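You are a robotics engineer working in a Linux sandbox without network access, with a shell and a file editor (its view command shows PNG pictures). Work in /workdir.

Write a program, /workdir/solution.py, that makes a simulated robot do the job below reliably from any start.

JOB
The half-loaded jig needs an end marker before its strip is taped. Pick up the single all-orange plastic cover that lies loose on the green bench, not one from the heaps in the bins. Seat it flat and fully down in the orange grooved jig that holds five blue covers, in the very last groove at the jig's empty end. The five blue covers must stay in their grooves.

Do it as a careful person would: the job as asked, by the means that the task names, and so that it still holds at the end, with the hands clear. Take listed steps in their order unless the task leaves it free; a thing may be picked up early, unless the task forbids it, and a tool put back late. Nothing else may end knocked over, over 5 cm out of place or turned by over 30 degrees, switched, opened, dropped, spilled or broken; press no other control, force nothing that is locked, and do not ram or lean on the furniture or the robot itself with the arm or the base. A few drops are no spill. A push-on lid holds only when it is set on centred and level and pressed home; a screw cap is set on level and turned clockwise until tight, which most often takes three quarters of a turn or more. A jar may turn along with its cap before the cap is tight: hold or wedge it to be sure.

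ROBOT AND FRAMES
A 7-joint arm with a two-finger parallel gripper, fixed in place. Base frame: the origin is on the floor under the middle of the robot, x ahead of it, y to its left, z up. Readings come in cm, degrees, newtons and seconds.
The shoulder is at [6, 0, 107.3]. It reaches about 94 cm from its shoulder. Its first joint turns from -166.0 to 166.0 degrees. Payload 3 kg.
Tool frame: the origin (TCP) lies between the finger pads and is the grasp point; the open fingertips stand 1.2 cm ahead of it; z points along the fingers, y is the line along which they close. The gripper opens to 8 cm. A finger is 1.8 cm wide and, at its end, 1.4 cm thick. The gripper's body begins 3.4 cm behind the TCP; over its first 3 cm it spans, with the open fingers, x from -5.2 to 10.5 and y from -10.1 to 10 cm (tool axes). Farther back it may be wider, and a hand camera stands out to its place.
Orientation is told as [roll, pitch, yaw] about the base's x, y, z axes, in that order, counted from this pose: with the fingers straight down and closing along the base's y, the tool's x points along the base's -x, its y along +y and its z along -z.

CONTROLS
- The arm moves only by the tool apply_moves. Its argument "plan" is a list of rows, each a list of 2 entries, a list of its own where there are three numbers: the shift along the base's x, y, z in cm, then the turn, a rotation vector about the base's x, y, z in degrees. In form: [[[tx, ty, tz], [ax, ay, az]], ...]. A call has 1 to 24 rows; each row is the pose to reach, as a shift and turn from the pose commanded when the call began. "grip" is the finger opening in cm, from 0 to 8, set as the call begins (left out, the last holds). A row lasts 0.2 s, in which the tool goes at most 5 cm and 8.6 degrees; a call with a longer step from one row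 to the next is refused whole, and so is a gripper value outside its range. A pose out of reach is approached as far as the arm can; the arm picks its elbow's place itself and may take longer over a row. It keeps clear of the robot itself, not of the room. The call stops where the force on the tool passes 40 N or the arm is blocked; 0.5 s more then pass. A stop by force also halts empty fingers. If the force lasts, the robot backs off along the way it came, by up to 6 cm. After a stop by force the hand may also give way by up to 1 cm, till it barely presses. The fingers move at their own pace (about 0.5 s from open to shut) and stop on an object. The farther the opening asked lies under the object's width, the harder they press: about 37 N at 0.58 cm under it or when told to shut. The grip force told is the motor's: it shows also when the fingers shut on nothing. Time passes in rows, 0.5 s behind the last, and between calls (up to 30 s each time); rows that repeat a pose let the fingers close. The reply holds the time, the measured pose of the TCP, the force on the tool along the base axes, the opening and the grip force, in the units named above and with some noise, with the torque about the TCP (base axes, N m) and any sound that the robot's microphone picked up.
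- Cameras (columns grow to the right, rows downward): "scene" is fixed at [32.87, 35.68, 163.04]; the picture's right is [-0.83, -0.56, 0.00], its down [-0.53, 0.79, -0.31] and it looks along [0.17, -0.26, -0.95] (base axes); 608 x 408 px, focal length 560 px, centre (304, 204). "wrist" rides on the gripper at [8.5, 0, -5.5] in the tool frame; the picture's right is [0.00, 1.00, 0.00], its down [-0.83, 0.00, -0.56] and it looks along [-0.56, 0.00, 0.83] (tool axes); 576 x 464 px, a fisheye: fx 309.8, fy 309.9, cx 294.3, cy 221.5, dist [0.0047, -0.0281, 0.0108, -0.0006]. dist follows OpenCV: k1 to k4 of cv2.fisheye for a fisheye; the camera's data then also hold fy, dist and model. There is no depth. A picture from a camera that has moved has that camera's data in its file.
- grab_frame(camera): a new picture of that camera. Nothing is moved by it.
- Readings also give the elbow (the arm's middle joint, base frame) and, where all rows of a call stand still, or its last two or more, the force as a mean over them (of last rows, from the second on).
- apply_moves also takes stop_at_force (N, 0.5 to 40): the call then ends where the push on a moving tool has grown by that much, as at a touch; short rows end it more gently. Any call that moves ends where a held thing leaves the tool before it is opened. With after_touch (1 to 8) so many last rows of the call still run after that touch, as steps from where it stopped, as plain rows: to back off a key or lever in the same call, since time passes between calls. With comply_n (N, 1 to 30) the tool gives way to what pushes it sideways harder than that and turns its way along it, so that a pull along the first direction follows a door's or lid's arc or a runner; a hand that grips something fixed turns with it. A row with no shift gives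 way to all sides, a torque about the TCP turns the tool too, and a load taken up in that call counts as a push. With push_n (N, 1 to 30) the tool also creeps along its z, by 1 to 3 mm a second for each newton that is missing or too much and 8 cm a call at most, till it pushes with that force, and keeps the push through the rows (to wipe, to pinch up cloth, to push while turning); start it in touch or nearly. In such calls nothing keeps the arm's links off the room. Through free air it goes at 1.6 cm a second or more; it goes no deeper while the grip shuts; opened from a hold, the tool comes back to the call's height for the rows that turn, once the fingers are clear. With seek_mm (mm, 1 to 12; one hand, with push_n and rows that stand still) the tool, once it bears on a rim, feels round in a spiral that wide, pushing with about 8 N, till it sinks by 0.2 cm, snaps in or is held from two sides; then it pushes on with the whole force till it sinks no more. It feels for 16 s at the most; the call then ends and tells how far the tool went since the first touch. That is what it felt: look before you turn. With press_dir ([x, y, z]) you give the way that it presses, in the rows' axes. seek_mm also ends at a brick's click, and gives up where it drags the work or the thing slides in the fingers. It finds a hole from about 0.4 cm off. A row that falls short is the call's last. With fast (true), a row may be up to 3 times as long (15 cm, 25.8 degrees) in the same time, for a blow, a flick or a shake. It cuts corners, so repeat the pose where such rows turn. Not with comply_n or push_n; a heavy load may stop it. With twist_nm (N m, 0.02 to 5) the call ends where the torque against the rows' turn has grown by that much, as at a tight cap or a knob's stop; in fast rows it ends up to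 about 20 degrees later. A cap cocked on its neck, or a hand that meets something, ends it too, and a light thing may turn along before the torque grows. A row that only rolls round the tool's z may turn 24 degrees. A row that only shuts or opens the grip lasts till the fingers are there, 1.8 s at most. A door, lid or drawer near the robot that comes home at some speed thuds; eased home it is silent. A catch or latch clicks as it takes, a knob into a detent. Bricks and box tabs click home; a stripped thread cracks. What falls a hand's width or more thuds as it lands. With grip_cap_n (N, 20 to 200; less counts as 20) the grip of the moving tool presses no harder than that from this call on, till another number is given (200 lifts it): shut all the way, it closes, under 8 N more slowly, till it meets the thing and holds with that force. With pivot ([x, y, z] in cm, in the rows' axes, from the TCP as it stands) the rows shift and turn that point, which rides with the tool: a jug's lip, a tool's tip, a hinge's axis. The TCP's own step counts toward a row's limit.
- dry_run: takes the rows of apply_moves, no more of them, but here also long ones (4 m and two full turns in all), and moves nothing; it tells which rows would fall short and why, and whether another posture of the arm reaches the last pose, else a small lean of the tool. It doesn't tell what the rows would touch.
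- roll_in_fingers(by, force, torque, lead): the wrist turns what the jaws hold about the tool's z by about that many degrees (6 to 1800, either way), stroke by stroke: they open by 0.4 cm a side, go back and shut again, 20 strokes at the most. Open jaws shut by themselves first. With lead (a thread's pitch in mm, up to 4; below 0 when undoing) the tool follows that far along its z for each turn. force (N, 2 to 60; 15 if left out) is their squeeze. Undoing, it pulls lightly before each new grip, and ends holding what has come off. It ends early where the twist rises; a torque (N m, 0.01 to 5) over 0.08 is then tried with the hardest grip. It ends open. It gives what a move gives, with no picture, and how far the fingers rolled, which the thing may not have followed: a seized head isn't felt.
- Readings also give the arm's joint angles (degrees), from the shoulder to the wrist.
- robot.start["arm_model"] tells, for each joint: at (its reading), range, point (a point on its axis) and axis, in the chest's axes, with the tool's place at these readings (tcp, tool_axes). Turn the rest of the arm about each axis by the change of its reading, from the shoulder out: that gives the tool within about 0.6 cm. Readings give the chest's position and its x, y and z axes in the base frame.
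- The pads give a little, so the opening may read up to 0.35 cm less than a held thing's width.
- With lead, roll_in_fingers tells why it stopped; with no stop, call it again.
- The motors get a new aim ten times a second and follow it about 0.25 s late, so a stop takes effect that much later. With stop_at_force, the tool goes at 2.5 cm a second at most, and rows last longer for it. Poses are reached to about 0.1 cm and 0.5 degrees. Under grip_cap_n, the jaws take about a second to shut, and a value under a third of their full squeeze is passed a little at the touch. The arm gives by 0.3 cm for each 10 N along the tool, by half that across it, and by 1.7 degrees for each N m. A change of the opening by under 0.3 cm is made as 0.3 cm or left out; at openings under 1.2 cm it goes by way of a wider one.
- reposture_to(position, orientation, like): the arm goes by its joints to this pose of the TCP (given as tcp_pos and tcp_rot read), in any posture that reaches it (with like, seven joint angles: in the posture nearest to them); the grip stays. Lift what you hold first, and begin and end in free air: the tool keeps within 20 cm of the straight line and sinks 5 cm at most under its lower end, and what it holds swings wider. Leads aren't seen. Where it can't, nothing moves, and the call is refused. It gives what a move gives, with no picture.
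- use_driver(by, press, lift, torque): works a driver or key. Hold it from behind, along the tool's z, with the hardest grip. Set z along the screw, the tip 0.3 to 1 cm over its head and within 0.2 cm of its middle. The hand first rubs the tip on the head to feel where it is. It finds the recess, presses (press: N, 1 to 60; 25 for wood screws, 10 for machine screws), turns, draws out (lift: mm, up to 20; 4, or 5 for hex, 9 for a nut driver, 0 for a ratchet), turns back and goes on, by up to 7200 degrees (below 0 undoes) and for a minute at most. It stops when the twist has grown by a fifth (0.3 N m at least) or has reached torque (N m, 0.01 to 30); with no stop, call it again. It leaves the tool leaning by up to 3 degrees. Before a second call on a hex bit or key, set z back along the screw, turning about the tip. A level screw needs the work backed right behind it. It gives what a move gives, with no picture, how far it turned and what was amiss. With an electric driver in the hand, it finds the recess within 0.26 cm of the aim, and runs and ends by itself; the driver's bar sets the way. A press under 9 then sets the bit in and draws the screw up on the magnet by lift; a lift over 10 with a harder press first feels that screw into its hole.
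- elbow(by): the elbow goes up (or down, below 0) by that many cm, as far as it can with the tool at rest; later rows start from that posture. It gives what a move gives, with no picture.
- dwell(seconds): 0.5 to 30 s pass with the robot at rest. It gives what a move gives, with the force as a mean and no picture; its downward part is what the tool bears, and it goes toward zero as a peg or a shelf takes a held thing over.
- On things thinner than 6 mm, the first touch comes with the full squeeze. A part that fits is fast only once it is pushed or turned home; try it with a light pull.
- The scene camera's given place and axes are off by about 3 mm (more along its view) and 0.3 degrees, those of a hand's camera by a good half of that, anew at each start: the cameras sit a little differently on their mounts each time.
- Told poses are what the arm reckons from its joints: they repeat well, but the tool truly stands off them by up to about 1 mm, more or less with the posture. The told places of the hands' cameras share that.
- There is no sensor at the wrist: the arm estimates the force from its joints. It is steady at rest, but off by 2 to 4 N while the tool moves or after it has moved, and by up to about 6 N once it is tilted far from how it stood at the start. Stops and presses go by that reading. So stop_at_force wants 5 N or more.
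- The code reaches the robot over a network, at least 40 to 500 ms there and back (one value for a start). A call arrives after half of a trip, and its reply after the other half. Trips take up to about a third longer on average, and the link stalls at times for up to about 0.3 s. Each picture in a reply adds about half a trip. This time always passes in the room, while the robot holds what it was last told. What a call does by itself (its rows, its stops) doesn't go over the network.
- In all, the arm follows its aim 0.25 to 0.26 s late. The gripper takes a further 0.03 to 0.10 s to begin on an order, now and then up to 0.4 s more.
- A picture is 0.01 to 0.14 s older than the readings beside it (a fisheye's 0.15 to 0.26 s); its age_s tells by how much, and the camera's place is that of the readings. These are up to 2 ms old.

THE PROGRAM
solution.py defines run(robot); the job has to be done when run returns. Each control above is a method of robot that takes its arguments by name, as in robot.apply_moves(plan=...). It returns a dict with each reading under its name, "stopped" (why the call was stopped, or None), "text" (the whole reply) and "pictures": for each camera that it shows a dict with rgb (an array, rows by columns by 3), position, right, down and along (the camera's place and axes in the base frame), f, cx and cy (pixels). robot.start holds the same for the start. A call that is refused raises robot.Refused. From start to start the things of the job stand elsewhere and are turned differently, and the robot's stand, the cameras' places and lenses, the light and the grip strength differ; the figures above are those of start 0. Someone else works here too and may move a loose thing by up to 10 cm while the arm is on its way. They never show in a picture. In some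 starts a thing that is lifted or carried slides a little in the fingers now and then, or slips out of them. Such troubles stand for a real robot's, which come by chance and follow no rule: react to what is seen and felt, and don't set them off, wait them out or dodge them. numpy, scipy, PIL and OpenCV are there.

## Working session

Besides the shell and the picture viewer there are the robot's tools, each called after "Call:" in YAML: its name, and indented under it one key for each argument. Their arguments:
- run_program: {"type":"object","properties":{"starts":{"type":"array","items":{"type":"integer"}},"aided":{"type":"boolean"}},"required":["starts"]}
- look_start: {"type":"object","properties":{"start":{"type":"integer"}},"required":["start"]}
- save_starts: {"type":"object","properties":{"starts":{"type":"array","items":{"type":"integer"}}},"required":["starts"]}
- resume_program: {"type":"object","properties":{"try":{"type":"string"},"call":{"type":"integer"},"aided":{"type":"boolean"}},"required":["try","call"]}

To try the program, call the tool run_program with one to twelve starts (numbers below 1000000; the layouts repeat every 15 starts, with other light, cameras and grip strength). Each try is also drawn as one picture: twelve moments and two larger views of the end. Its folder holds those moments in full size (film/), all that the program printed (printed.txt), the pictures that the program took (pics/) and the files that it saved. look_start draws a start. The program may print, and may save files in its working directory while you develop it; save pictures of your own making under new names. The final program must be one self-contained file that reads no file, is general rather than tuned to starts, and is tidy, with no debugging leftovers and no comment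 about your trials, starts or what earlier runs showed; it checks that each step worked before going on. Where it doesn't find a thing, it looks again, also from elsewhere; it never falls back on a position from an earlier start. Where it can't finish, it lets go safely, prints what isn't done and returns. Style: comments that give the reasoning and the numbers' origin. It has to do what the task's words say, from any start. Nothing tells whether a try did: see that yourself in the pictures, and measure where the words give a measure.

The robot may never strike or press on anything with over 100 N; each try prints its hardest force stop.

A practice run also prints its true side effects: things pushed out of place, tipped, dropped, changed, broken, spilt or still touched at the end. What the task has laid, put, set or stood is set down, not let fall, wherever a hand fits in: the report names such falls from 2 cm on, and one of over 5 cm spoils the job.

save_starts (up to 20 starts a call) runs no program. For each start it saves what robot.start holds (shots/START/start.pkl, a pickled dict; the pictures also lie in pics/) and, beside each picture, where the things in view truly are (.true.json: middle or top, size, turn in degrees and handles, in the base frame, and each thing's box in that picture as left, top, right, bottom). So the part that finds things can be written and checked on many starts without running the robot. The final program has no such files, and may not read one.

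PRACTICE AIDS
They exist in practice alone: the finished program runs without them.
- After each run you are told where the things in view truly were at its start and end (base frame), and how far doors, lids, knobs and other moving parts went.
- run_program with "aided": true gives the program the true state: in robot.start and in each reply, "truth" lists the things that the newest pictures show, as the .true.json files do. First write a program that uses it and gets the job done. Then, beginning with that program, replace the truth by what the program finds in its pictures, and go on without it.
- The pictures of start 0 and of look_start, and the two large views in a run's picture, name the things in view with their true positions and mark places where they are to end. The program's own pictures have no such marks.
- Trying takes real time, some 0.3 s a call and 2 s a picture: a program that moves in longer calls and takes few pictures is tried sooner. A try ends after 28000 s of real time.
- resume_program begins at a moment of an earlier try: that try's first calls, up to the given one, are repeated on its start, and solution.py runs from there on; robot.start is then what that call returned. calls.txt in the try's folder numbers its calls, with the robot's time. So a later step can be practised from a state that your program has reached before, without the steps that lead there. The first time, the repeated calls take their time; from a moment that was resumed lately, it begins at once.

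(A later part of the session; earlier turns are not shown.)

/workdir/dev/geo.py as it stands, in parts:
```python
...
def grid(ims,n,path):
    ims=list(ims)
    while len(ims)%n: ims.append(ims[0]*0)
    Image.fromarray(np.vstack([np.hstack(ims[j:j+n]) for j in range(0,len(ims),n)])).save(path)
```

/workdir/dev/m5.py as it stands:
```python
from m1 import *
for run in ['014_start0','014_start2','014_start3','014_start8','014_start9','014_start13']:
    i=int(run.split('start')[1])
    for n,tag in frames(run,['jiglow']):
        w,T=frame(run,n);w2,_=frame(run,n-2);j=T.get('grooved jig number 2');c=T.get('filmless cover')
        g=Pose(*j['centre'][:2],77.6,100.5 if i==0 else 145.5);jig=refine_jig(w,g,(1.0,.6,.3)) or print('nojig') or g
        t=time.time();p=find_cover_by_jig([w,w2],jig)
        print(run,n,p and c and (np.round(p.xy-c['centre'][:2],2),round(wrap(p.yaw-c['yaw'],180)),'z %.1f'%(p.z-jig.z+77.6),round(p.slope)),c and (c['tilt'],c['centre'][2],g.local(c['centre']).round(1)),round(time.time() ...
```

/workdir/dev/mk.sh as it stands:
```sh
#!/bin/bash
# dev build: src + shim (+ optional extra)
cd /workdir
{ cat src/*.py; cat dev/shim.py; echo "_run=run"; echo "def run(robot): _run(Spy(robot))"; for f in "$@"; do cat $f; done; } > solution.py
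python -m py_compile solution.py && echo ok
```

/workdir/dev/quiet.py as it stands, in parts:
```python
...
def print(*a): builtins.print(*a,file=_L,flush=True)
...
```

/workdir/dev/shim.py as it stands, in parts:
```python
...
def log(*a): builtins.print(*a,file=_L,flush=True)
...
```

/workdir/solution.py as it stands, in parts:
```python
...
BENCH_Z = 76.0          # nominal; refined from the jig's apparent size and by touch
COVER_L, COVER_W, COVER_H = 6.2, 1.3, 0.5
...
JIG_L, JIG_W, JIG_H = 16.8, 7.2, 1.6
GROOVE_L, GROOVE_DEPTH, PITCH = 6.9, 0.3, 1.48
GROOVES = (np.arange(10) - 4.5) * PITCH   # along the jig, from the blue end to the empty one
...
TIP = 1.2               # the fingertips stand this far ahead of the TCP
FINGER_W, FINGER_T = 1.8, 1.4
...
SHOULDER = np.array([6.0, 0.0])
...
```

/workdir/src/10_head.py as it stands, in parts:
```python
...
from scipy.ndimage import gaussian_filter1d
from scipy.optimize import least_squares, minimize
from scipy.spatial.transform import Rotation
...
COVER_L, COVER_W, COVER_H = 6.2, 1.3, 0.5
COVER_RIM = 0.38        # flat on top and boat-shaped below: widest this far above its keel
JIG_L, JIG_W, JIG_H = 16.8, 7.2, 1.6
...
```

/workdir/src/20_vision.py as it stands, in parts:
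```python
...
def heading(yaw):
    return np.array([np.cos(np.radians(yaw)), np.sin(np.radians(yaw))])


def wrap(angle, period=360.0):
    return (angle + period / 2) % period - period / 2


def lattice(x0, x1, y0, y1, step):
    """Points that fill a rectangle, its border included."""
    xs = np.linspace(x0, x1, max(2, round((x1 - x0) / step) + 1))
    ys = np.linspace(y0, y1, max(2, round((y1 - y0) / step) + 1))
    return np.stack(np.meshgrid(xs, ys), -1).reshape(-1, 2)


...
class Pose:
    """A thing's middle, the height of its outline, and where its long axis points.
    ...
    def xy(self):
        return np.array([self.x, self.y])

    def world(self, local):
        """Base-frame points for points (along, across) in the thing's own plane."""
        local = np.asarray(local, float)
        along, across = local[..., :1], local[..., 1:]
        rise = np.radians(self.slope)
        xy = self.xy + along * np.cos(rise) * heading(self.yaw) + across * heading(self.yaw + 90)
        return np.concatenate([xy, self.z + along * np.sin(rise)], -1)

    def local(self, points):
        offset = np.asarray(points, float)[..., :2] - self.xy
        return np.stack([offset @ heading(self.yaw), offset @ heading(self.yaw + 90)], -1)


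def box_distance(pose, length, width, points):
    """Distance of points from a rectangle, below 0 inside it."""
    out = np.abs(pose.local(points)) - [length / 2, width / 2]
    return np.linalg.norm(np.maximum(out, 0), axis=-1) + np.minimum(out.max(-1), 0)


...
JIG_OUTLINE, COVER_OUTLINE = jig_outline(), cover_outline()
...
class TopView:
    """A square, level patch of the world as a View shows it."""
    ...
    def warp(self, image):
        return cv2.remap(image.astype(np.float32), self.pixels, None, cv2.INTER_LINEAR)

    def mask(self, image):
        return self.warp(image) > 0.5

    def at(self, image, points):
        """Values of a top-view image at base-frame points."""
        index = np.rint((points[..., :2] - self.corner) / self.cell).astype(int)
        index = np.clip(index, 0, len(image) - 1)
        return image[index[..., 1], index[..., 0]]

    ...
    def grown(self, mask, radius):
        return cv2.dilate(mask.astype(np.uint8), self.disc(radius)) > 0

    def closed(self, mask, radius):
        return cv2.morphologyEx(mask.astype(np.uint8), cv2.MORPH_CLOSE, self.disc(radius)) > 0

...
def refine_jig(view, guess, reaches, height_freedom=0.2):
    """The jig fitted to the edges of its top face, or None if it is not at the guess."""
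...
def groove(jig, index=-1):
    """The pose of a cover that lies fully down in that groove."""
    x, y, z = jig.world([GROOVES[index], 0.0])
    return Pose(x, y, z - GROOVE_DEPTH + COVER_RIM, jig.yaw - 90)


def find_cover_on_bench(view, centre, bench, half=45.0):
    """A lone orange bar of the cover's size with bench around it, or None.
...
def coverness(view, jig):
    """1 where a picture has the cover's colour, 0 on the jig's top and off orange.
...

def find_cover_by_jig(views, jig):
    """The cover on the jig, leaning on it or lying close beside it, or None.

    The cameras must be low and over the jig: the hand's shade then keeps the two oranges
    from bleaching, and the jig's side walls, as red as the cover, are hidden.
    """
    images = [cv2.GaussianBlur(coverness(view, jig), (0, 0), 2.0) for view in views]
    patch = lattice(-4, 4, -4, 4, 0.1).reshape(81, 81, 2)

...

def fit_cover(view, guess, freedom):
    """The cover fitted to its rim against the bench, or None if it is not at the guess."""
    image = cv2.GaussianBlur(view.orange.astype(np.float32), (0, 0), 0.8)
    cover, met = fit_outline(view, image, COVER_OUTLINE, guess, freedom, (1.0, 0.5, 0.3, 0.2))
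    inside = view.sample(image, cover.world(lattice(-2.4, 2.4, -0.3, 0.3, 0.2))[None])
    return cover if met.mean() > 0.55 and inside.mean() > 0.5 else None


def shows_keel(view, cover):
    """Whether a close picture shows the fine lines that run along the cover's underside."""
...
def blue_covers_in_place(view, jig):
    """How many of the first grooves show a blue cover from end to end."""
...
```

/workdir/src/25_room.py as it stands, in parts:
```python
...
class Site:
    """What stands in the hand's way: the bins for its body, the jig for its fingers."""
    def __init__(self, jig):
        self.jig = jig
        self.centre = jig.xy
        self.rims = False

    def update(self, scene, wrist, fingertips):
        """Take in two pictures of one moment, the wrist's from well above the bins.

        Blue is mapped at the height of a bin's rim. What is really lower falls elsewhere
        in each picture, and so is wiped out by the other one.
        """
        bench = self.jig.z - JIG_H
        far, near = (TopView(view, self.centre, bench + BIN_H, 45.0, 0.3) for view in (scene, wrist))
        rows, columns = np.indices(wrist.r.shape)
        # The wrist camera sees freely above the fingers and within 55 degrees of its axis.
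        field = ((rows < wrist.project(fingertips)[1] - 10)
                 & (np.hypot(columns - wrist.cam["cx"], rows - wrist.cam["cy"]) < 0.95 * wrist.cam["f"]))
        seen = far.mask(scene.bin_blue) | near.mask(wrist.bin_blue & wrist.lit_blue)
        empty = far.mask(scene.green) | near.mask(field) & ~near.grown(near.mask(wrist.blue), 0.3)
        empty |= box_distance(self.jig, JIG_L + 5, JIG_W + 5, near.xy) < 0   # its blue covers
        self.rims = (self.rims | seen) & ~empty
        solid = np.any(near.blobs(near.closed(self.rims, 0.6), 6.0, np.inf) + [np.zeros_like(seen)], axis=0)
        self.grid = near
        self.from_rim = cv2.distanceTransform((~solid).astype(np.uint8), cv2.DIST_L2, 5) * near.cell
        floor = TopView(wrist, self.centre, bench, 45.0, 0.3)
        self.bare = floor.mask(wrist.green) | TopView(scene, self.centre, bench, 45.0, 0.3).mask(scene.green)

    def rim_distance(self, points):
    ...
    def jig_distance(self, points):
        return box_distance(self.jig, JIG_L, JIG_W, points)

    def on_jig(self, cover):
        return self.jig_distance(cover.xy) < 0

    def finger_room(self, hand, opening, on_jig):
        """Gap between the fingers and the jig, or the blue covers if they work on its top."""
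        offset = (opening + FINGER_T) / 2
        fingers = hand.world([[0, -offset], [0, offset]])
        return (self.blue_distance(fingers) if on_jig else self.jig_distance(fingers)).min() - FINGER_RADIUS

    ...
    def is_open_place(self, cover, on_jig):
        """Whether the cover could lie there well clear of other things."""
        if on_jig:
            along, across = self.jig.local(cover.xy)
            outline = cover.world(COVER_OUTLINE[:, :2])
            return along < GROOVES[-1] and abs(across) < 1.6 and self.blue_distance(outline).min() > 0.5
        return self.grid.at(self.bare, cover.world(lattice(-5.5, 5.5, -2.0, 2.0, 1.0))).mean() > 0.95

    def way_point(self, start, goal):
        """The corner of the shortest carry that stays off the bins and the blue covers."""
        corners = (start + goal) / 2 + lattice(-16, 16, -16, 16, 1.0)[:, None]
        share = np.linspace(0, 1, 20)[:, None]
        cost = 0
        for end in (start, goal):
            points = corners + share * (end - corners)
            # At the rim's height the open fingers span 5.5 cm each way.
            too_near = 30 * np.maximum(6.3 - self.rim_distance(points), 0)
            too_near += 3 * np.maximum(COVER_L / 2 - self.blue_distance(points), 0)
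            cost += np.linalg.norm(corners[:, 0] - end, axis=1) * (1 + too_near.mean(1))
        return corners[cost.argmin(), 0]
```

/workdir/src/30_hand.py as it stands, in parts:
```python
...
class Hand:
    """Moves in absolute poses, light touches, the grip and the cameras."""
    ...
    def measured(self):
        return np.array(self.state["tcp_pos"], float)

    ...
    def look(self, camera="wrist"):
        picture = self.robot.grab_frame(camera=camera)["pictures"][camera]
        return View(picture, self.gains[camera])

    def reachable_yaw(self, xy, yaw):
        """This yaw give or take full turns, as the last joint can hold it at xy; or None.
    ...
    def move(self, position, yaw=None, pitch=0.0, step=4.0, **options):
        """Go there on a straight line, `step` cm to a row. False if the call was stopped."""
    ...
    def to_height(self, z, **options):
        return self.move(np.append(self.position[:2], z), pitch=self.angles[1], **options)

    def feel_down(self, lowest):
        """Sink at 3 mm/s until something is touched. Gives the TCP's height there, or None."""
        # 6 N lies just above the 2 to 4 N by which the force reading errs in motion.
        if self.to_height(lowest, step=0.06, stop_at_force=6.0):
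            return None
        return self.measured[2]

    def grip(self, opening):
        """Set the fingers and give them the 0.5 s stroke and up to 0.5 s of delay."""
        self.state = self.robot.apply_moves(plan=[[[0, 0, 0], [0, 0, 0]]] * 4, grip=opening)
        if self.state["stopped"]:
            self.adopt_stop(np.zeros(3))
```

```bash
cd /workdir; python - <<'E'
s=open('src/20_vision.py').read()
a=s.index('def find_cover_by_jig');b=s.index('def fit_cover(view')
s=s[:a]+'''def find_cover_by_jig(view, jig):
    """The cover on the jig, leaning on it or lying close beside it, or None.

    The camera must be low and over the jig: the hand's shade then keeps the two oranges
    from bleaching, and the jig's side walls, as red as the cover, are hidden.
    """
    top = TopView(view, jig.xy, jig.z + COVER_RIM / 2, 14.0, 0.1)
    image = top.warp(coverness(view, jig)) * (box_distance(jig, JIG_L, JIG_W, top.xy) < 5.5)
    patch = lattice(-4, 4, -4, 4, top.cell).reshape(81, 81, 2)
    best, best_score = None, 0.4   # thin red seams, as round the blue covers, reach about 0.2
    for yaw in np.arange(0, 180, 3.0):
        outside = box_distance(Pose(0, 0, 0, yaw), COVER_L - COVER_W, 0, patch) - COVER_W / 2
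        bar, fringe = outside < 0, (outside > 0.15) & (outside < 0.65)
        score = cv2.filter2D(image, -1, bar / bar.sum() - fringe / fringe.sum())
        if score.max() > best_score:
            best, best_score = Pose(*top.xy.reshape(-1, 2)[score.argmax()], top.z, yaw), score.max()
    if best is None: return None
    ends=[top.at(image, best.world(lattice(a,a+.6,-.3,.3,.1))).mean() for a in (-2.9,2.3)]
    print('   score',round(best_score,2),np.round(ends,2),round(box_distance(jig, JIG_L, JIG_W, best.xy),2),box_distance(jig, JIG_L, JIG_W, best.world([[-2.5, 0], [2.5, 0]])).round(1),end=' ')
    return best


'''+s[b:]
open('src/20_vision.py','w').write(s)
E
sed -i 's/import least_squares, minimize/import least_squares/' src/10_head.py
cd dev; sed -i 's/find_cover_by_jig(\[w,w2\],jig)/find_cover_by_jig(w,jig)/' m5.py; python m5.py
```

```text
   score 0.92 [0.98 0.93] -3.32 [-1.1 -1.1] 014_start0 24 (array([-0.03, -0.  ]), -1, 'z 77.8', 0) (0, 77.6, array([ 5.2, -0. ])) 0.2
   score 0.92 [1. 1.] -1.03 [-3.5  1.5] 014_start0 63 (array([-0.07,  0.19]), 0, 'z 77.8', 0) (0, 77.8, array([ 2.8, -2.5])) 0.2
   score 0.92 [0.94 1.  ] -0.42 [ 1.8 -2.7] 014_start0 87 (array([-0.16,  0.08]), 1, 'z 77.8', 0) (0, 77.8, array([ 1.2, -3.3])) 0.2
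   score 0.94 [0.99 0.99] -1.2 [ 1.2 -3.6] 014_start0 111 (array([-0.14,  0.19]), 1, 'z 77.8', 0) (0, 77.8, array([ 2.4, -2.5])) 0.2
   score 0.88 [1. 1.] -1.29 [-3.6  1. ] 014_start0 135 (array([-0.1 ,  0.08]), 0, 'z 77.8', 0) (0, 77.8, array([ 1.5, -2.4])) 0.3
   score 0.46 [0.01 0.18] -0.73 [-1.3  0.2] 014_start0 159 (array([ 0.5 , -0.22]), 27, 'z 77.8', 0) (37, 77.5, array([ 8.1, -1. ])) 0.2
   score 0.81 [0.9  0.72] -3.35 [-1.  -1.2] 014_start2 24 (array([ 0.01, -0.06]), -1, 'z 77.8', 0) (0, 77.6, array([5.2, 0. ])) 0.2
   score 0.71 [0.14 1.  ] -0.32 [-2.6  2. ] 014_start2 48 (array([-0.27, -1.24]), -8, 'z 77.8', 0) (27, 77.4, array([ 1.9, -4.4])) 0.2
   score 0.69 [0.83 0.54] -3.32 [-1.3 -0.9] 014_start3 24 (array([ 0.26, -0.07]), -2, 'z 77.8', 0) (0, 77.6, array([ 5.3, -0.1])) 0.2
   score 0.69 [0.96 0.66] -3.39 [-1.4 -1. ] 014_start3 48 (array([ 0.11, -0.1 ]), -2, 'z 77.8', 0) (11, 77.8, array([ 2.6, -0.3])) 0.2
014_start3 72 None (180, 76.2, array([ 8.7, -6.5])) 0.2
   score 0.96 [1.   0.98] -3.3 [-1.1 -1.1] 014_start8 31 (array([-0.01,  0.01]), -1, 'z 77.8', 0) (0, 77.6, array([5.2, 0. ])) 0.2
   score 0.75 [0.26 1.  ] 1.0 [-0.2  2.2] 014_start8 55 (array([ 0.2 , -1.19]), -1, 'z 77.8', 0) (0, 76.2, array([ 0.9, -5.3])) 0.2
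   score 0.89 [0.96 0.88] -3.3 [-1.1 -1.1] 014_start9 24 (array([-0.1 , -0.17]), 1, 'z 77.8', 0) (0, 77.6, array([ 5.2, -0. ])) 0.3
   score 0.53 [0.   0.51] -0.53 [-0.6 -0.1] 014_start9 48 (array([ 0.2 , -1.05]), -20, 'z 77.8', 0) (26, 77.2, array([8.7, 0. ])) 0.3
   score 0.93 [0.95 0.99] -2.92 [-3.  -1.4] 014_start13 24 (array([-0.07,  0.12]), 0, 'z 77.8', 0) (0, 77.9, array([4.4, 0.6])) 0.3
   score 0.9 [0.93 0.92] -0.42 [-2.8  2. ] 014_start13 48 (array([-0.06,  0.09]), 1, 'z 77.8', 0) (0, 77.8, array([ 2.3, -3.2])) 0.3
   score 0.89 [0.97 0.81] -3.47 [-1.2 -1. ] 014_start13 72 (array([ 0.23, -6.4 ]), -76, 'z 77.8', 0) (0, 76.2, array([ 4.1, -5.3])) 0.3
```

```bash
cd /workdir; python - <<'E'
s=open('src/20_vision.py').read()
a=s.index('    if best is None: return None');b=s.index('def fit_cover(view')
s=s[:a]+'''    if best is None:
        return None
    # Only a cover that lies flat on the jig is seen at its full length at this height.
    filled = min(top.at(image, best.world(side * lattice(2.3, 2.9, -0.3, 0.3, 0.1))).mean() for side in (-1, 1))
    if filled > 0.4 and box_distance(jig, JIG_L, JIG_W, best.xy) < 0:
        return best
    # Else each end that is not well over the jig is down on the bench, further along its ray.
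    ends, eye = best.world([[-2.5, 0], [2.5, 0]]), view.position
    down = box_distance(jig, JIG_L, JIG_W, ends) > -0.8
    ends[down] = eye + (ends[down] - eye) * (jig.z - JIG_H + COVER_RIM - eye[2]) / (top.z - eye[2])
    dx, dy, dz = ends[1] - ends[0]
    return Pose(*ends.mean(0), np.degrees(np.arctan2(dy, dx)), np.degrees(np.arctan2(dz, np.hypot(dx, dy))))


'''+s[b:]
open('src/20_vision.py','w').write(s)
s=open('src/25_room.py').read()
s=s.replace('''        return self.jig_distance(cover.xy) < 0
''','''        return cover.z > self.jig.z - GROOVE_DEPTH
''')
s=s.replace('''        self.bare = floor.mask(wrist.green) | TopView(scene, self.centre, bench, 45.0, 0.3).mask(scene.green)
''','''        self.bare |= floor.mask(wrist.green) | TopView(scene, self.centre, bench, 45.0, 0.3).mask(scene.green)
''').replace('self.rims = False','self.rims = self.bare = False')
s=s.replace('''        cost = 0
''','''        # Closing bridges the jig and the lamps' glare, and leaves the bench's edge.
        off_bench = self.grid.grown(~self.grid.closed(self.bare, 5.0), COVER_L / 2)
        cost = 0
''').replace('''            cost += np.linalg''','''            too_near += 5 * self.grid.at(off_bench, points)
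            cost += np.linalg''').replace('carry that stays off the bins and the blue covers','carry over the bench that spares bins and blue covers')
open('src/25_room.py','w').write(s)
s=open('src/30_hand.py').read()
s=s.replace('+ 20 <','+ 12 <').replace('- 20:','- 12:')
s=s.replace('''    def grip(self''','''    def wipe(self, xy):
        """Slide there while bearing down lightly, whatever the height does, then lift off."""
        self.move(np.append(xy, self.position[2]), pitch=self.angles[1], step=0.4, push_n=7.0)
        self.position = self.measured   # the push has set the height
        self.to_height(self.position[2] + 2.0, step=1.0)
        self.position = self.measured

    def grip(self''')
open('src/30_hand.py','w').write(s)
E
cat > src/40_job.py <<'E'
# ---------------------------------------------------------------- the job

# Heights of the fingertips over the bench.
CARRY_H = 4.3           # the body passes 0.7 cm over a bin's rim, and a slip falls under 5 cm
INSPECT_H = 6.8         # the hand shades the jig's bare half and the camera sees all of it
HOVER_H = 11.0          # the fingers too are well over the bins
SURVEY_H = 25.0         # the wrist camera takes in jig, cover and bin together

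# Openings of the fingers.
ENDS_OPEN = 7.6         # 0.7 cm to spare at each end of the cover
GROOVE_OPEN = 7.0       # the fingertips still stand on the jig's 7.2 cm top
PINCH_OPEN = 3.5

SEATED_H = COVER_H - GROOVE_DEPTH + 0.11   # over the jig's top; riding on one end adds 0.15
ATTEMPTS = 16


class Unfinished(Exception):
    """The job cannot go on."""


class Job:
    def __init__(self, robot):
        self.hand = Hand(robot)
        self.bench = BENCH_Z
        self.site = None
        self.cover = None       # where it was last known to be
        self.rest = None        # the hand's pose at the last pick from the bench
        self.tumbled = False    # it has fallen or sat badly, so it may be upside down
        self.face_down = False
        self.blocked = False    # the hand met something on its way down to it

    @property
    def jig(self):
        return self.site.jig

    # ------------------------------------------------------------ getting about

    def level(self, height):
        """The TCP's z when the fingertips are this high over the bench."""
        return self.bench + TIP + height

    def at(self, xy, height):
        return np.append(xy[:2], self.level(height))

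    def rise(self, height):
        if self.hand.position[2] < self.level(height) - 0.1:
            self.hand.to_height(self.level(height))

    def travel(self, xy, height, yaw, pitch=0.0, **options):
        """Take the empty hand there over the bins."""
        self.rise(HOVER_H)
        arrived = self.hand.move(self.at(xy, max(height, HOVER_H)), yaw, pitch, **options)
        return arrived and (height >= HOVER_H or self.hand.to_height(self.level(height)))

    def jig_yaw(self, xy):
        """The yaw along the jig, if possible with the camera toward its blue end."""
        options = (self.hand.reachable_yaw(xy, self.jig.yaw + turn) for turn in (0, 180))
        return next(yaw for yaw in options if yaw is not None)

    def holds(self):
        """The opening reads up to 0.35 cm under the cover's length."""
        return abs(self.hand.opening - COVER_L) < 0.6

    # ------------------------------------------------------------ looking

    def survey(self, xy):
        """Look down on a place with both cameras, and bring the map of the bins up to date."""
        self.travel(xy, SURVEY_H, self.jig_yaw(xy), grip=8.0)
        wrist, scene = self.hand.look(), self.hand.look("scene")
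        self.site.update(scene, wrist, self.hand.measured - [0, 0, TIP])
        return wrist, scene

    def survey_jig(self):
        return self.survey(self.jig.world([3.0, 0])[:2])[0]

    def find_jig(self):
        """Find the jig, moving the arm about if it is in the way, and measure it from above."""
        hand = self.hand
        scene = hand.look("scene")
        centre = scene.position + scene.axes[2] * (self.bench - scene.position[2]) / scene.axes[2][2]
        for offset in (None, (0, 0), (-8, 18), (-8, -18), (-22, 0), (12, 0)):
            if offset is not None:
                self.travel(centre[:2] + offset, SURVEY_H, hand.yaw)
                scene = hand.look("scene")
            self.cover = self.cover or find_cover_on_bench(scene, centre, self.bench)
            jig = find_jig(scene, centre, self.bench) or find_jig(hand.look(), centre, self.bench)
            if jig is None:
                continue
            self.site = Site(jig)
            jig = find_jig(self.survey_jig(), jig.xy, self.bench, 20.0)
            log('   jig', jig)
            if jig is not None:
                self.site.jig, self.bench = jig, jig.z - JIG_H
                return
        raise Unfinished("the jig with the five blue covers was not found")

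    def inspect_jig(self, along=4.0):
        """The cover if it is on or against the jig, from a low look; the jig is measured anew."""
        spot = self.jig.world([along, 0])[:2]
        if np.linalg.norm(self.hand.position[:2] - spot) < 7:
            self.rise(INSPECT_H)
            self.hand.move(self.at(spot, INSPECT_H), self.jig_yaw(spot), grip=8.0)
        else:
            self.travel(spot, INSPECT_H, self.jig_yaw(spot), grip=8.0)
        view = self.hand.look()
        self.site.jig = refine_jig(view, self.jig, (0.6, 0.3, 0.2)) or self.jig
        cover = find_cover_by_jig(view, self.jig)
        log('   inspect', cover, cover and self.jig.local(cover.xy))
        return cover

    def search_bench(self, xy):
        """The cover if it lies free on the bench and either camera sees it from over xy."""
        wrist, scene = self.survey(xy)
        return find_cover_on_bench(wrist, xy, self.bench, 30.0) or find_cover_on_bench(scene, xy, self.bench)

    def find_cover(self):
        """Seek the cover where it was last, then on the jig, then all round."""
        last = self.cover.xy if self.cover else self.jig.xy
        cover = self.search_bench(last) or self.inspect_jig() or self.inspect_jig(-1.0)
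        for bearing in range(0, 360, 90):
            spot = last + 16 * heading(self.jig.yaw + bearing)
            if cover is None and np.linalg.norm(spot - SHOULDER) < REACH:
                cover = self.search_bench(spot)
        if cover is None:
            raise Unfinished("the loose orange cover was not found")
        if np.linalg.norm(cover.xy - self.hand.position[:2]) > 12:
            cover = self.search_bench(cover.xy) or cover   # maps the bins round it too
        self.cover = cover

    def sight_cover(self):
        """Measure the cover on the bench from close by. Gives the view, or None if it is gone."""
        view = self.hand.look()
        guess = Pose(*self.cover.xy, self.bench + COVER_RIM, self.cover.yaw)
        freedom = (1, 1, 0.05, 8, 1e-3)
        cover = fit_cover(view, guess, freedom)
        if cover is None:
            guess = find_cover_on_bench(view, guess.xy, self.bench, 16.0)
            cover = guess and (fit_cover(view, guess, freedom) or guess)
        log('   cover', cover)
        self.cover = cover or self.cover
        return cover and view

    # ------------------------------------------------------------ making room

    def best_grip(self, cover, on_jig):
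        """The room and the yaw for the grip that is due: by the ends, or across to turn it over."""
        axis, opening = (cover.yaw, PINCH_OPEN) if self.face_down else (cover.yaw + 90, ENDS_OPEN)
        yaws = [self.hand.reachable_yaw(cover.xy, axis + turn) for turn in (0, 180)]
        grips = [(self.site.room(Pose(*cover.xy, 0, yaw), opening, on_jig), yaw) for yaw in yaws if yaw is not None]
        # With room to spare either way, the smaller turn to the jig's yaw wins.
        return max(grips, key=lambda grip: min(grip[0], 2.0) - abs(wrap(grip[1] - self.jig.yaw)) / 400)

    def plan_drag(self):
        """Where the shut fingers can press on the cover, and the shift to a place with room."""
        site, cover = self.site, self.cover
        on_jig = site.on_jig(cover)
        leans = (0.0, 15.0) if np.linalg.norm(cover.xy - SHOULDER) > REACH - 1 else (0.0,)
        presses = []
        for along, across in lattice(-2.1, 2.1, -0.7, 0.7, 0.7):
            xy = cover.world([along, across])[:2]
            if on_jig and site.jig_distance(xy) > -0.5:
                continue   # a press on an overhang would tip it off
            for lean in leans:
                for yaw in range(0, 360, 10):
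                    press = Pose(*xy, 0, self.hand.reachable_yaw(xy, yaw), lean)
                    room = -1 if press.yaw is None else site.room(press, 0, on_jig)
                    if room > 0:
                        presses.append((min(room, 1.2) - 0.2 * abs(along) - abs(across) - lean / 30, room, press))
        presses = sorted(presses, key=lambda entry: -entry[0])[:40]

        def shifted(pose, shift):
            return replace(pose, x=pose.x + shift[0], y=pose.y + shift[1])

        outline = cover.world(COVER_OUTLINE[:, :2])[:, :2]
        obstacle = site.blue_distance if on_jig else site.jig_distance
        gap = min(obstacle(outline).min(), 0.5)
        for shift in sorted(lattice(-14, 14, -14, 14, 1.0), key=np.linalg.norm):
            goal, way = shifted(cover, shift), np.linspace(0, shift, 9)[1:]
            # No gap may shrink on the way, unless it is ample.
            if (np.linalg.norm(shift) < (1 if on_jig else 3) or not site.is_open_place(goal, on_jig)
                    or self.best_grip(goal, on_jig)[0] < (0.3 if on_jig else 1.5)
                    or min(obstacle(outline + step).min() for step in way) < gap):
                continue
            for _, room, press in presses:
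                if all(site.room(shifted(press, step), 0, on_jig) >= min(room, 0.6) for step in way):
                    return press, shift
        return None

    def drag_clear(self):
        """Draw the cover under the shut fingertips to where it can be gripped, if there is a way."""
        plan = self.plan_drag()
        log('   DRAG', plan)
        if plan is None:
            return False
        (press, shift), hand = plan, self.hand
        # Leaning, the fingertips touch with their rear edge.
        lean = np.radians(press.slope)
        xy = press.xy - (FINGER_W / 2 * np.cos(lean) - TIP * np.sin(lean)) * heading(press.yaw) * (lean > 0)
        clear_h = self.cover.z - self.bench + (1.0 if abs(self.cover.slope) < 5 else 1.8)
        self.travel(xy, HOVER_H, press.yaw, press.slope, grip=0.0)
        # The descent ends short of the bench, so a touch means that the cover is there.
        if hand.to_height(self.level(clear_h), stop_at_force=8.0) and hand.feel_down(self.level(0.15)):
            hand.wipe(xy + shift)
            self.cover = replace(self.cover, x=self.cover.x + shift[0], y=self.cover.y + shift[1])
        return True

    # ------------------------------------------------------------ picking up

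    def come_down(self, yaw, opening):
        """Straddle the cover on the bench with the fingertips just touching.

        It is looked at anew at each height, since it may be moved meanwhile. Gives the
        last view, or None if the cover is no longer there or something is in the way.
        """
        hand = self.hand
        axis = round(wrap(yaw - self.cover.yaw, 180) / 90) * 90
        self.travel(self.cover.xy, HOVER_H, yaw, grip=opening)
        for height in (CARRY_H, 0.9, 0.0, None):
            planned = self.cover
            view = self.sight_cover()
            turn = wrap(self.cover.yaw + axis - hand.yaw, 180)
            if view is None or np.linalg.norm(self.cover.xy - planned.xy) > 1.2 or abs(turn) > 15:
                log('MOVED')
                return None
            if height is None:
                return view
            free = hand.move(np.append(self.cover.xy, hand.position[2]), hand.yaw + turn, step=1.0)
            if height:
                free = free and hand.to_height(self.level(height), stop_at_force=8.0)
            else:
                touch = hand.feel_down(self.level(-0.8))
                # The bench's height is known to 0.3 cm, and anything lying on it is thicker.
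                free = free and touch is not None and touch < self.level(0.45)
                self.bench = touch - TIP if free else self.bench
            if not free:
                log('BLOCKED')
                self.blocked = True
                return None

    def pick_from_bench(self, yaw):
        view = self.come_down(yaw, ENDS_OPEN)
        if view is None:
            return False
        self.rest = Pose(*self.hand.position, self.hand.yaw)
        self.face_down = self.tumbled and shows_keel(view, self.cover)
        return not self.face_down and self.take()

    def pick_from_jig(self, yaw):
        hand = self.hand
        self.travel(self.cover.xy, HOVER_H, yaw, grip=GROOVE_OPEN)
        if not hand.to_height(self.level(JIG_H + 1.2), stop_at_force=8.0):
            self.blocked = True
            return False
        touch = hand.feel_down(self.level(JIG_H - 0.3))
        if touch and self.site.finger_room(Pose(*hand.position, hand.yaw), GROOVE_OPEN, True) < -0.3:
            hand.to_height(touch + 0.2)   # a finger that closed on a blue cover would roll it over
        return self.take()

    def take(self):
        """Shut the fingers and lift. True if the cover came along."""
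        self.hand.grip(0.0)
        if self.holds() and self.hand.to_height(self.level(CARRY_H), step=1.0) and self.holds():
            return True
        self.tumbled = True
        return False

    def turn_over(self, yaw):
        """Pinch the cover off centre till it rolls on its edge; let go, it settles on its keel."""
        hand = self.hand
        self.face_down = False   # the next close look tells
        if self.come_down(yaw, PINCH_OPEN) is None:
            return
        for side in (1, -1) * 3:
            hand.move(hand.position + np.append(side * 0.5 * heading(hand.yaw + 90), 0), step=0.5)
            hand.grip(0.0)
            on_edge = hand.opening < (COVER_H + COVER_W) / 2 - 0.2
            hand.grip(PINCH_OPEN)
            if on_edge:
                return

    # ------------------------------------------------------------ setting down

    def carry(self, xy, yaw):
        """Take the held cover there, low and slowly. False if it slipped out."""
        hand = self.hand
        corner = self.site.way_point(hand.position[:2], xy)
        for spot in (corner, xy):
            if not (hand.move(self.at(spot, CARRY_H), yaw, step=1.5) and self.holds()):
                return False
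        return True

    def lay_aside(self):
        """Set the held cover down where it was taken from the bench."""
        hand = self.hand
        self.rise(CARRY_H)
        if self.rest and self.carry(self.rest.xy, hand.reachable_yaw(self.rest.xy, self.rest.yaw)):
            hand.to_height(self.level(0.8), stop_at_force=8.0)
        hand.feel_down(self.level(-0.5))
        hand.grip(ENDS_OPEN)

    def place(self):
        """Lay the held cover in the last groove. Gives the TCP's z with the fingertips on the jig."""
        hand = self.hand
        # From 1 cm past the groove, the jig's end and the cover both show against the bench.
        stage = self.jig.world([GROOVES[-1] + 1.0, 0])[:2]
        if not self.carry(stage, self.jig_yaw(stage)):
            return None
        view = hand.look()
        jig = refine_jig(view, self.jig, (1.0, 0.6, 0.3, 0.2))
        log('   jig', jig)
        if jig is None:
            self.lay_aside()
            self.find_jig()
            return None
        self.site.jig = jig
        # The camera's error in height shows in the jig, and is the same for the cover.
        height = hand.measured[2] - self.level(0) + jig.z - JIG_H + COVER_RIM
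        guess = Pose(*hand.measured[:2], height, hand.yaw + 90)
        held = fit_cover(view, guess, (0.5, 0.5, 0.15, 8, 3))
        log('   held', held, held and guess.local(held.xy), held and held.yaw - guess.yaw)
        if self.tumbled and held and shows_keel(view, held):
            self.face_down = True
            self.lay_aside()
            return None
        held = held or guess
        goal = groove(jig)
        yaw = hand.yaw + wrap(goal.yaw - held.yaw, 180)
        xy = Pose(*goal.xy, 0, yaw).world(-Pose(*hand.position, hand.yaw).local(held.xy))
        if not (hand.move(self.at(xy, CARRY_H), yaw, step=1.0)
                and hand.to_height(self.level(JIG_H + 0.7), stop_at_force=8.0) and self.holds()):
            return None
        touch = hand.feel_down(self.level(JIG_H - 0.5))
        if touch is None or not self.holds():
            return None
        hand.grip(GROOVE_OPEN)
        hand.to_height(self.level(CARRY_H), step=1.0)
        return touch

    def in_last_groove(self):
        """Look at the jig. Grooves are 1.48 cm apart and leave a cover 0.35 cm of play each way."""
        cover = self.inspect_jig()
        if cover is None or not self.site.on_jig(cover):
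            return False
        goal = groove(self.jig)
        along, across = np.abs(goal.local(cover.xy))
        return along < 0.7 and across < 0.4 and abs(wrap(cover.yaw - goal.yaw, 180)) < 6

    def press_home(self, jig_top):
        """Press lightly on the cover's middle. True if it stands no higher than when fully down."""
        hand = self.hand
        goal = groove(self.jig)
        hand.move(self.at(goal.xy, CARRY_H), step=2.0, grip=0.0)
        hand.to_height(jig_top + 0.9, stop_at_force=8.0)
        top = hand.feel_down(jig_top - 0.3)
        hand.to_height(self.level(CARRY_H), step=1.0)
        log('   PRESS', jig_top - self.level(0), top and top - jig_top)
        return top is not None and top - jig_top < SEATED_H

    def let_go(self):
        """Free the hand without dropping anything, and lift it clear."""
        if self.holds():
            self.lay_aside()
        elif self.hand.opening < 2.0:
            self.hand.grip(PINCH_OPEN)
        self.rise(HOVER_H)

    # ------------------------------------------------------------ the whole

    def attempt(self):
        """Do the step that the cover's place calls for. True once the cover is seated."""
        self.find_cover()
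        on_jig = self.site.on_jig(self.cover)
        room, yaw = self.best_grip(self.cover, on_jig)
        log('ATTEMPT', self.cover, 'on_jig', on_jig, 'room', room, yaw, 'down', self.face_down, 'blocked', self.blocked)
        cramped = self.blocked or room < 0 or abs(self.cover.slope) > 5
        self.blocked = False
        if cramped and self.drag_clear():
            return False
        if self.face_down and not on_jig:
            self.turn_over(yaw)
            return False
        if not (self.pick_from_jig(yaw) if on_jig else self.pick_from_bench(yaw)):
            return False
        jig_top = self.place()
        if jig_top and self.in_last_groove() and self.press_home(jig_top) and self.in_last_groove():
            return True
        self.tumbled = True
        self.cover = Pose(*self.hand.position[:2], self.bench, 0)
        return False

    def do(self):
        self.find_jig()
        for _ in range(ATTEMPTS):
            if self.attempt():
                break
            self.let_go()
        else:
            raise Unfinished("the orange cover is not seated in the last groove")
        count = blue_covers_in_place(self.survey_jig(), self.jig)
        if count < BLUE_COUNT:
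            raise Unfinished(f"only {count} blue covers are seen in their grooves")


def run(robot):
    job = Job(robot)
    try:
        job.do()
        print("Done: the orange cover is seated in the last groove, the five blue ones are in theirs.")
    except (Unfinished, robot.Refused) as why:
        print("Not done:", why)
        try:
            job.let_go()
        except robot.Refused as refusal:
            print("The hand could not be cleared:", refusal)
E
bash dev/mk.sh
```

```text
ok
```

Call:
run_program:
  starts: [5,19,21,22]
  aided: true

```text
start 5: the program ran to its end; ended at 183 s after 130 calls; force stops 0; side effects: none; picture: runs/015_start5/film.png
truly, at the start (base frame, cm): filmless cover middle [40.0, 65.6, 76.2], turned 5.0 degrees; tenth groove of jig 2 top [19.1, 68.1, 77.3], turned 55.0 degrees; batch ticket pad middle [-12.0, 66.0, 76.4], turned -3.0 degrees; batch ticket pad middle [-11.0, 78.0, 76.4], turned 4.0 degrees
truly, at the end (base frame, cm): filmless cover middle [40.0, 65.6, 76.2], turned 5.0 degrees; tenth groove of jig 2 top [19.1, 68.1, 77.3], turned 55.0 degrees; plastic cover middle [26.3, 63.0, 77.6], turned 55.0 degrees; plastic cover middle [25.3, 64.1, 77.6], turned 55.0 degrees; plastic cover middle [27.7, 62.3, 77.6], turned 55.0 degrees; grooved jig number 2 middle [24.6, 64.3, 76.8], turned 55.0 degrees; plastic cover middle [28.9, 61.5, 77.6], turned 55.0 degrees; plastic cover middle [30.1, 60.7, 77.6], turned 55.0 degrees; plastic cover middle [20.8, 81.6, 81.9], turned -176.0 degrees; plastic cover middle [26.7, 80.6, 82.2], turned -173.0 degrees; plastic cover middle [26.3, 81.5, 82.6], turned 137.0 degrees; plastic cover middle [28.1, 82.4, 84.2], turned 8.0 degrees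; plastic cover middle [18.9, 84.0, 82.4], turned 31.0 degrees; plastic cover middle [29.3, 81.9, 81.9], turned -96.0 degrees; plastic cover middle [27.4, 82.9, 83.2], turned -66.0 degrees; plastic cover middle [26.8, 83.4, 83.7], turned -95.0 degrees
Not done: the orange cover is not seated in the last groove

start 19: the program ran to its end; ended at 76 s after 42 calls; force stops 0; side effects: none; picture: runs/015_start19/film.png
truly, at the start (base frame, cm): filmless cover middle [67.2, 19.5, 76.2], turned 143.0 degrees; tenth groove of jig 2 top [54.6, 34.7, 77.3], turned 11.0 degrees; plastic cover middle [57.1, 21.6, 77.6], turned 11.0 degrees; plastic cover middle [56.8, 23.1, 77.6], turned 11.0 degrees; plastic cover middle [56.6, 24.5, 77.6], turned 11.0 degrees; plastic cover middle [56.1, 26.0, 77.6], turned 11.0 degrees; plastic cover middle [56.1, 27.5, 77.6], turned 11.0 degrees; grooved jig number 2 middle [55.8, 28.2, 76.8], turned 11.0 degrees
truly, at the end (base frame, cm): filmless cover middle [54.6, 34.7, 77.6], turned -170.0 degrees; tenth groove of jig 2 top [54.6, 34.7, 77.3], turned 11.0 degrees; plastic cover middle [56.1, 27.5, 77.6], turned 11.0 degrees; plastic cover middle [71.1, 38.4, 84.2], turned -37.0 degrees; plastic cover middle [68.8, 38.2, 82.2], turned 142.0 degrees; plastic cover middle [56.1, 26.0, 77.6], turned 11.0 degrees; plastic cover middle [69.2, 39.0, 82.6], turned 92.0 degrees; plastic cover middle [56.6, 24.5, 77.6], turned 11.0 degrees; plastic cover middle [65.3, 43.0, 81.9], turned 139.0 degrees; grooved jig number 2 middle [55.8, 28.2, 76.8], turned 11.0 degrees; plastic cover middle [70.9, 40.1, 83.7], turned -140.0 degrees; plastic cover middle [70.9, 39.3, 83.2], turned -111.0 degrees; plastic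 cover middle [56.8, 23.1, 77.6], turned 11.0 degrees; plastic cover middle [57.1, 21.6, 77.6], turned 11.0 degrees; plastic cover middle [71.5, 37.2, 81.9], turned -141.0 degrees; plastic cover middle [65.7, 46.0, 82.4], turned -14.0 degrees
Done: the orange cover is seated in the last groove, the five blue ones are in theirs.

start 21: the program ran to its end; ended at 88 s after 61 calls; force stops 0; side effects: none; picture: runs/015_start21/film.png
truly, at the start (base frame, cm): filmless cover middle [41.0, 63.2, 76.2], turned 170.0 degrees; tenth groove of jig 2 top [14.1, 68.1, 77.3], turned 55.0 degrees; plastic cover middle [25.1, 60.7, 77.6], turned 55.0 degrees; plastic cover middle [23.9, 61.5, 77.6], turned 55.0 degrees; plastic cover middle [22.7, 62.3, 77.6], turned 55.0 degrees; plastic cover middle [21.3, 63.0, 77.6], turned 55.0 degrees; plastic cover middle [20.3, 64.1, 77.6], turned 55.0 degrees; grooved jig number 2 middle [19.6, 64.3, 76.8], turned 55.0 degrees; plastic cover middle [21.7, 80.6, 82.2], turned -173.0 degrees; plastic cover middle [21.3, 81.5, 82.6], turned 137.0 degrees; plastic cover middle [23.1, 82.4, 84.2], turned 8.0 degrees; plastic cover middle [15.8, 81.6, 81.9], turned -176.0 degrees; plastic cover middle [24.3, 81.9, 81.9], turned -96.0 degrees; plastic cover middle [22.4, 82.9, 83.2], turned -66.0 degrees; plastic cover middle [21.8, 83.4, 83.7], turned -95.0 degrees; plastic cover middle [25.2, 83.3, 82.9], turned -128.0 degrees
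truly, at the end (base frame, cm): filmless cover middle [14.0, 68.1, 77.6], turned -125.0 degrees; tenth groove of jig 2 top [14.1, 68.1, 77.3], turned 55.0 degrees; plastic cover middle [25.1, 60.7, 77.6], turned 55.0 degrees; plastic cover middle [23.9, 61.5, 77.6], turned 55.0 degrees; plastic cover middle [22.7, 62.3, 77.6], turned 55.0 degrees; plastic cover middle [21.3, 63.0, 77.6], turned 55.0 degrees; plastic cover middle [20.3, 64.1, 77.6], turned 55.0 degrees; grooved jig number 2 middle [19.5, 64.4, 76.8], turned 55.0 degrees; plastic cover middle [63.4, 65.6, 77.6], turned -13.0 degrees; plastic cover middle [63.8, 67.1, 77.6], turned -13.0 degrees; plastic cover middle [64.4, 68.5, 77.6], turned -13.0 degrees; plastic cover middle [64.6, 69.9, 77.6], turned -13.0 degrees; plastic cover middle [68.6, 56.3, 76.2], turned -14.0 degrees; plastic cover middle [23.1, 82.4, 84.2], turned 8.0 degrees; plastic cover middle [68.9, 57.8, 76.2], turned -15.0 degrees; plastic cover middle [24.3, 81.9, 81.9], turned -96.0 degrees
Not done: the loose orange cover was not found

start 22: the program ran to its end; ended at 64 s after 43 calls; force stops 0; side effects: none; picture: runs/015_start22/film.png
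truly, at the start (base frame, cm): filmless cover middle [28.4, 60.5, 76.2], turned 106.0 degrees; tenth groove of jig 2 top [9.1, 63.1, 77.3], turned 55.0 degrees; plastic cover middle [20.1, 55.7, 77.6], turned 55.0 degrees; plastic cover middle [18.9, 56.5, 77.6], turned 55.0 degrees; plastic cover middle [17.7, 57.3, 77.6], turned 55.0 degrees; plastic cover middle [16.3, 58.0, 77.6], turned 55.0 degrees; plastic cover middle [15.3, 59.1, 77.6], turned 55.0 degrees; grooved jig number 2 middle [14.6, 59.3, 76.8], turned 55.0 degrees; plastic cover middle [16.7, 75.6, 82.2], turned -173.0 degrees; plastic cover middle [10.8, 76.6, 81.9], turned -176.0 degrees; plastic cover middle [16.3, 76.5, 82.6], turned 137.0 degrees; plastic cover middle [18.1, 77.4, 84.2], turned 8.0 degrees; plastic cover middle [19.3, 76.9, 81.9], turned -96.0 degrees; plastic cover middle [17.4, 77.9, 83.2], turned -66.0 degrees; plastic cover middle [16.8, 78.4, 83.7], turned -95.0 degrees; plastic cover middle [8.9, 79.0, 82.4], turned 31.0 degrees
truly, at the end (base frame, cm): filmless cover middle [9.1, 63.2, 77.6], turned 56.0 degrees; tenth groove of jig 2 top [9.1, 63.1, 77.3], turned 55.0 degrees; plastic cover middle [15.3, 59.1, 77.6], turned 55.0 degrees; plastic cover middle [18.1, 77.4, 84.2], turned 8.0 degrees; plastic cover middle [16.3, 58.0, 77.6], turned 55.0 degrees; plastic cover middle [16.7, 75.6, 82.2], turned -173.0 degrees; plastic cover middle [16.3, 76.5, 82.6], turned 137.0 degrees; plastic cover middle [17.7, 57.3, 77.6], turned 55.0 degrees; grooved jig number 2 middle [14.6, 59.4, 76.8], turned 55.0 degrees; plastic cover middle [10.8, 76.6, 81.9], turned -176.0 degrees; plastic cover middle [16.8, 78.4, 83.7], turned -95.0 degrees; plastic cover middle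 [18.9, 56.5, 77.6], turned 55.0 degrees; plastic cover middle [17.4, 77.9, 83.2], turned -66.0 degrees; plastic cover middle [20.1, 55.7, 77.6], turned 55.0 degrees; plastic cover middle [19.3, 76.9, 81.9], turned -96.0 degrees; plastic cover middle [15.7, 78.8, 82.4], turned 148.0 degrees
Done: the orange cover is seated in the last groove, the five blue ones are in theirs.
```

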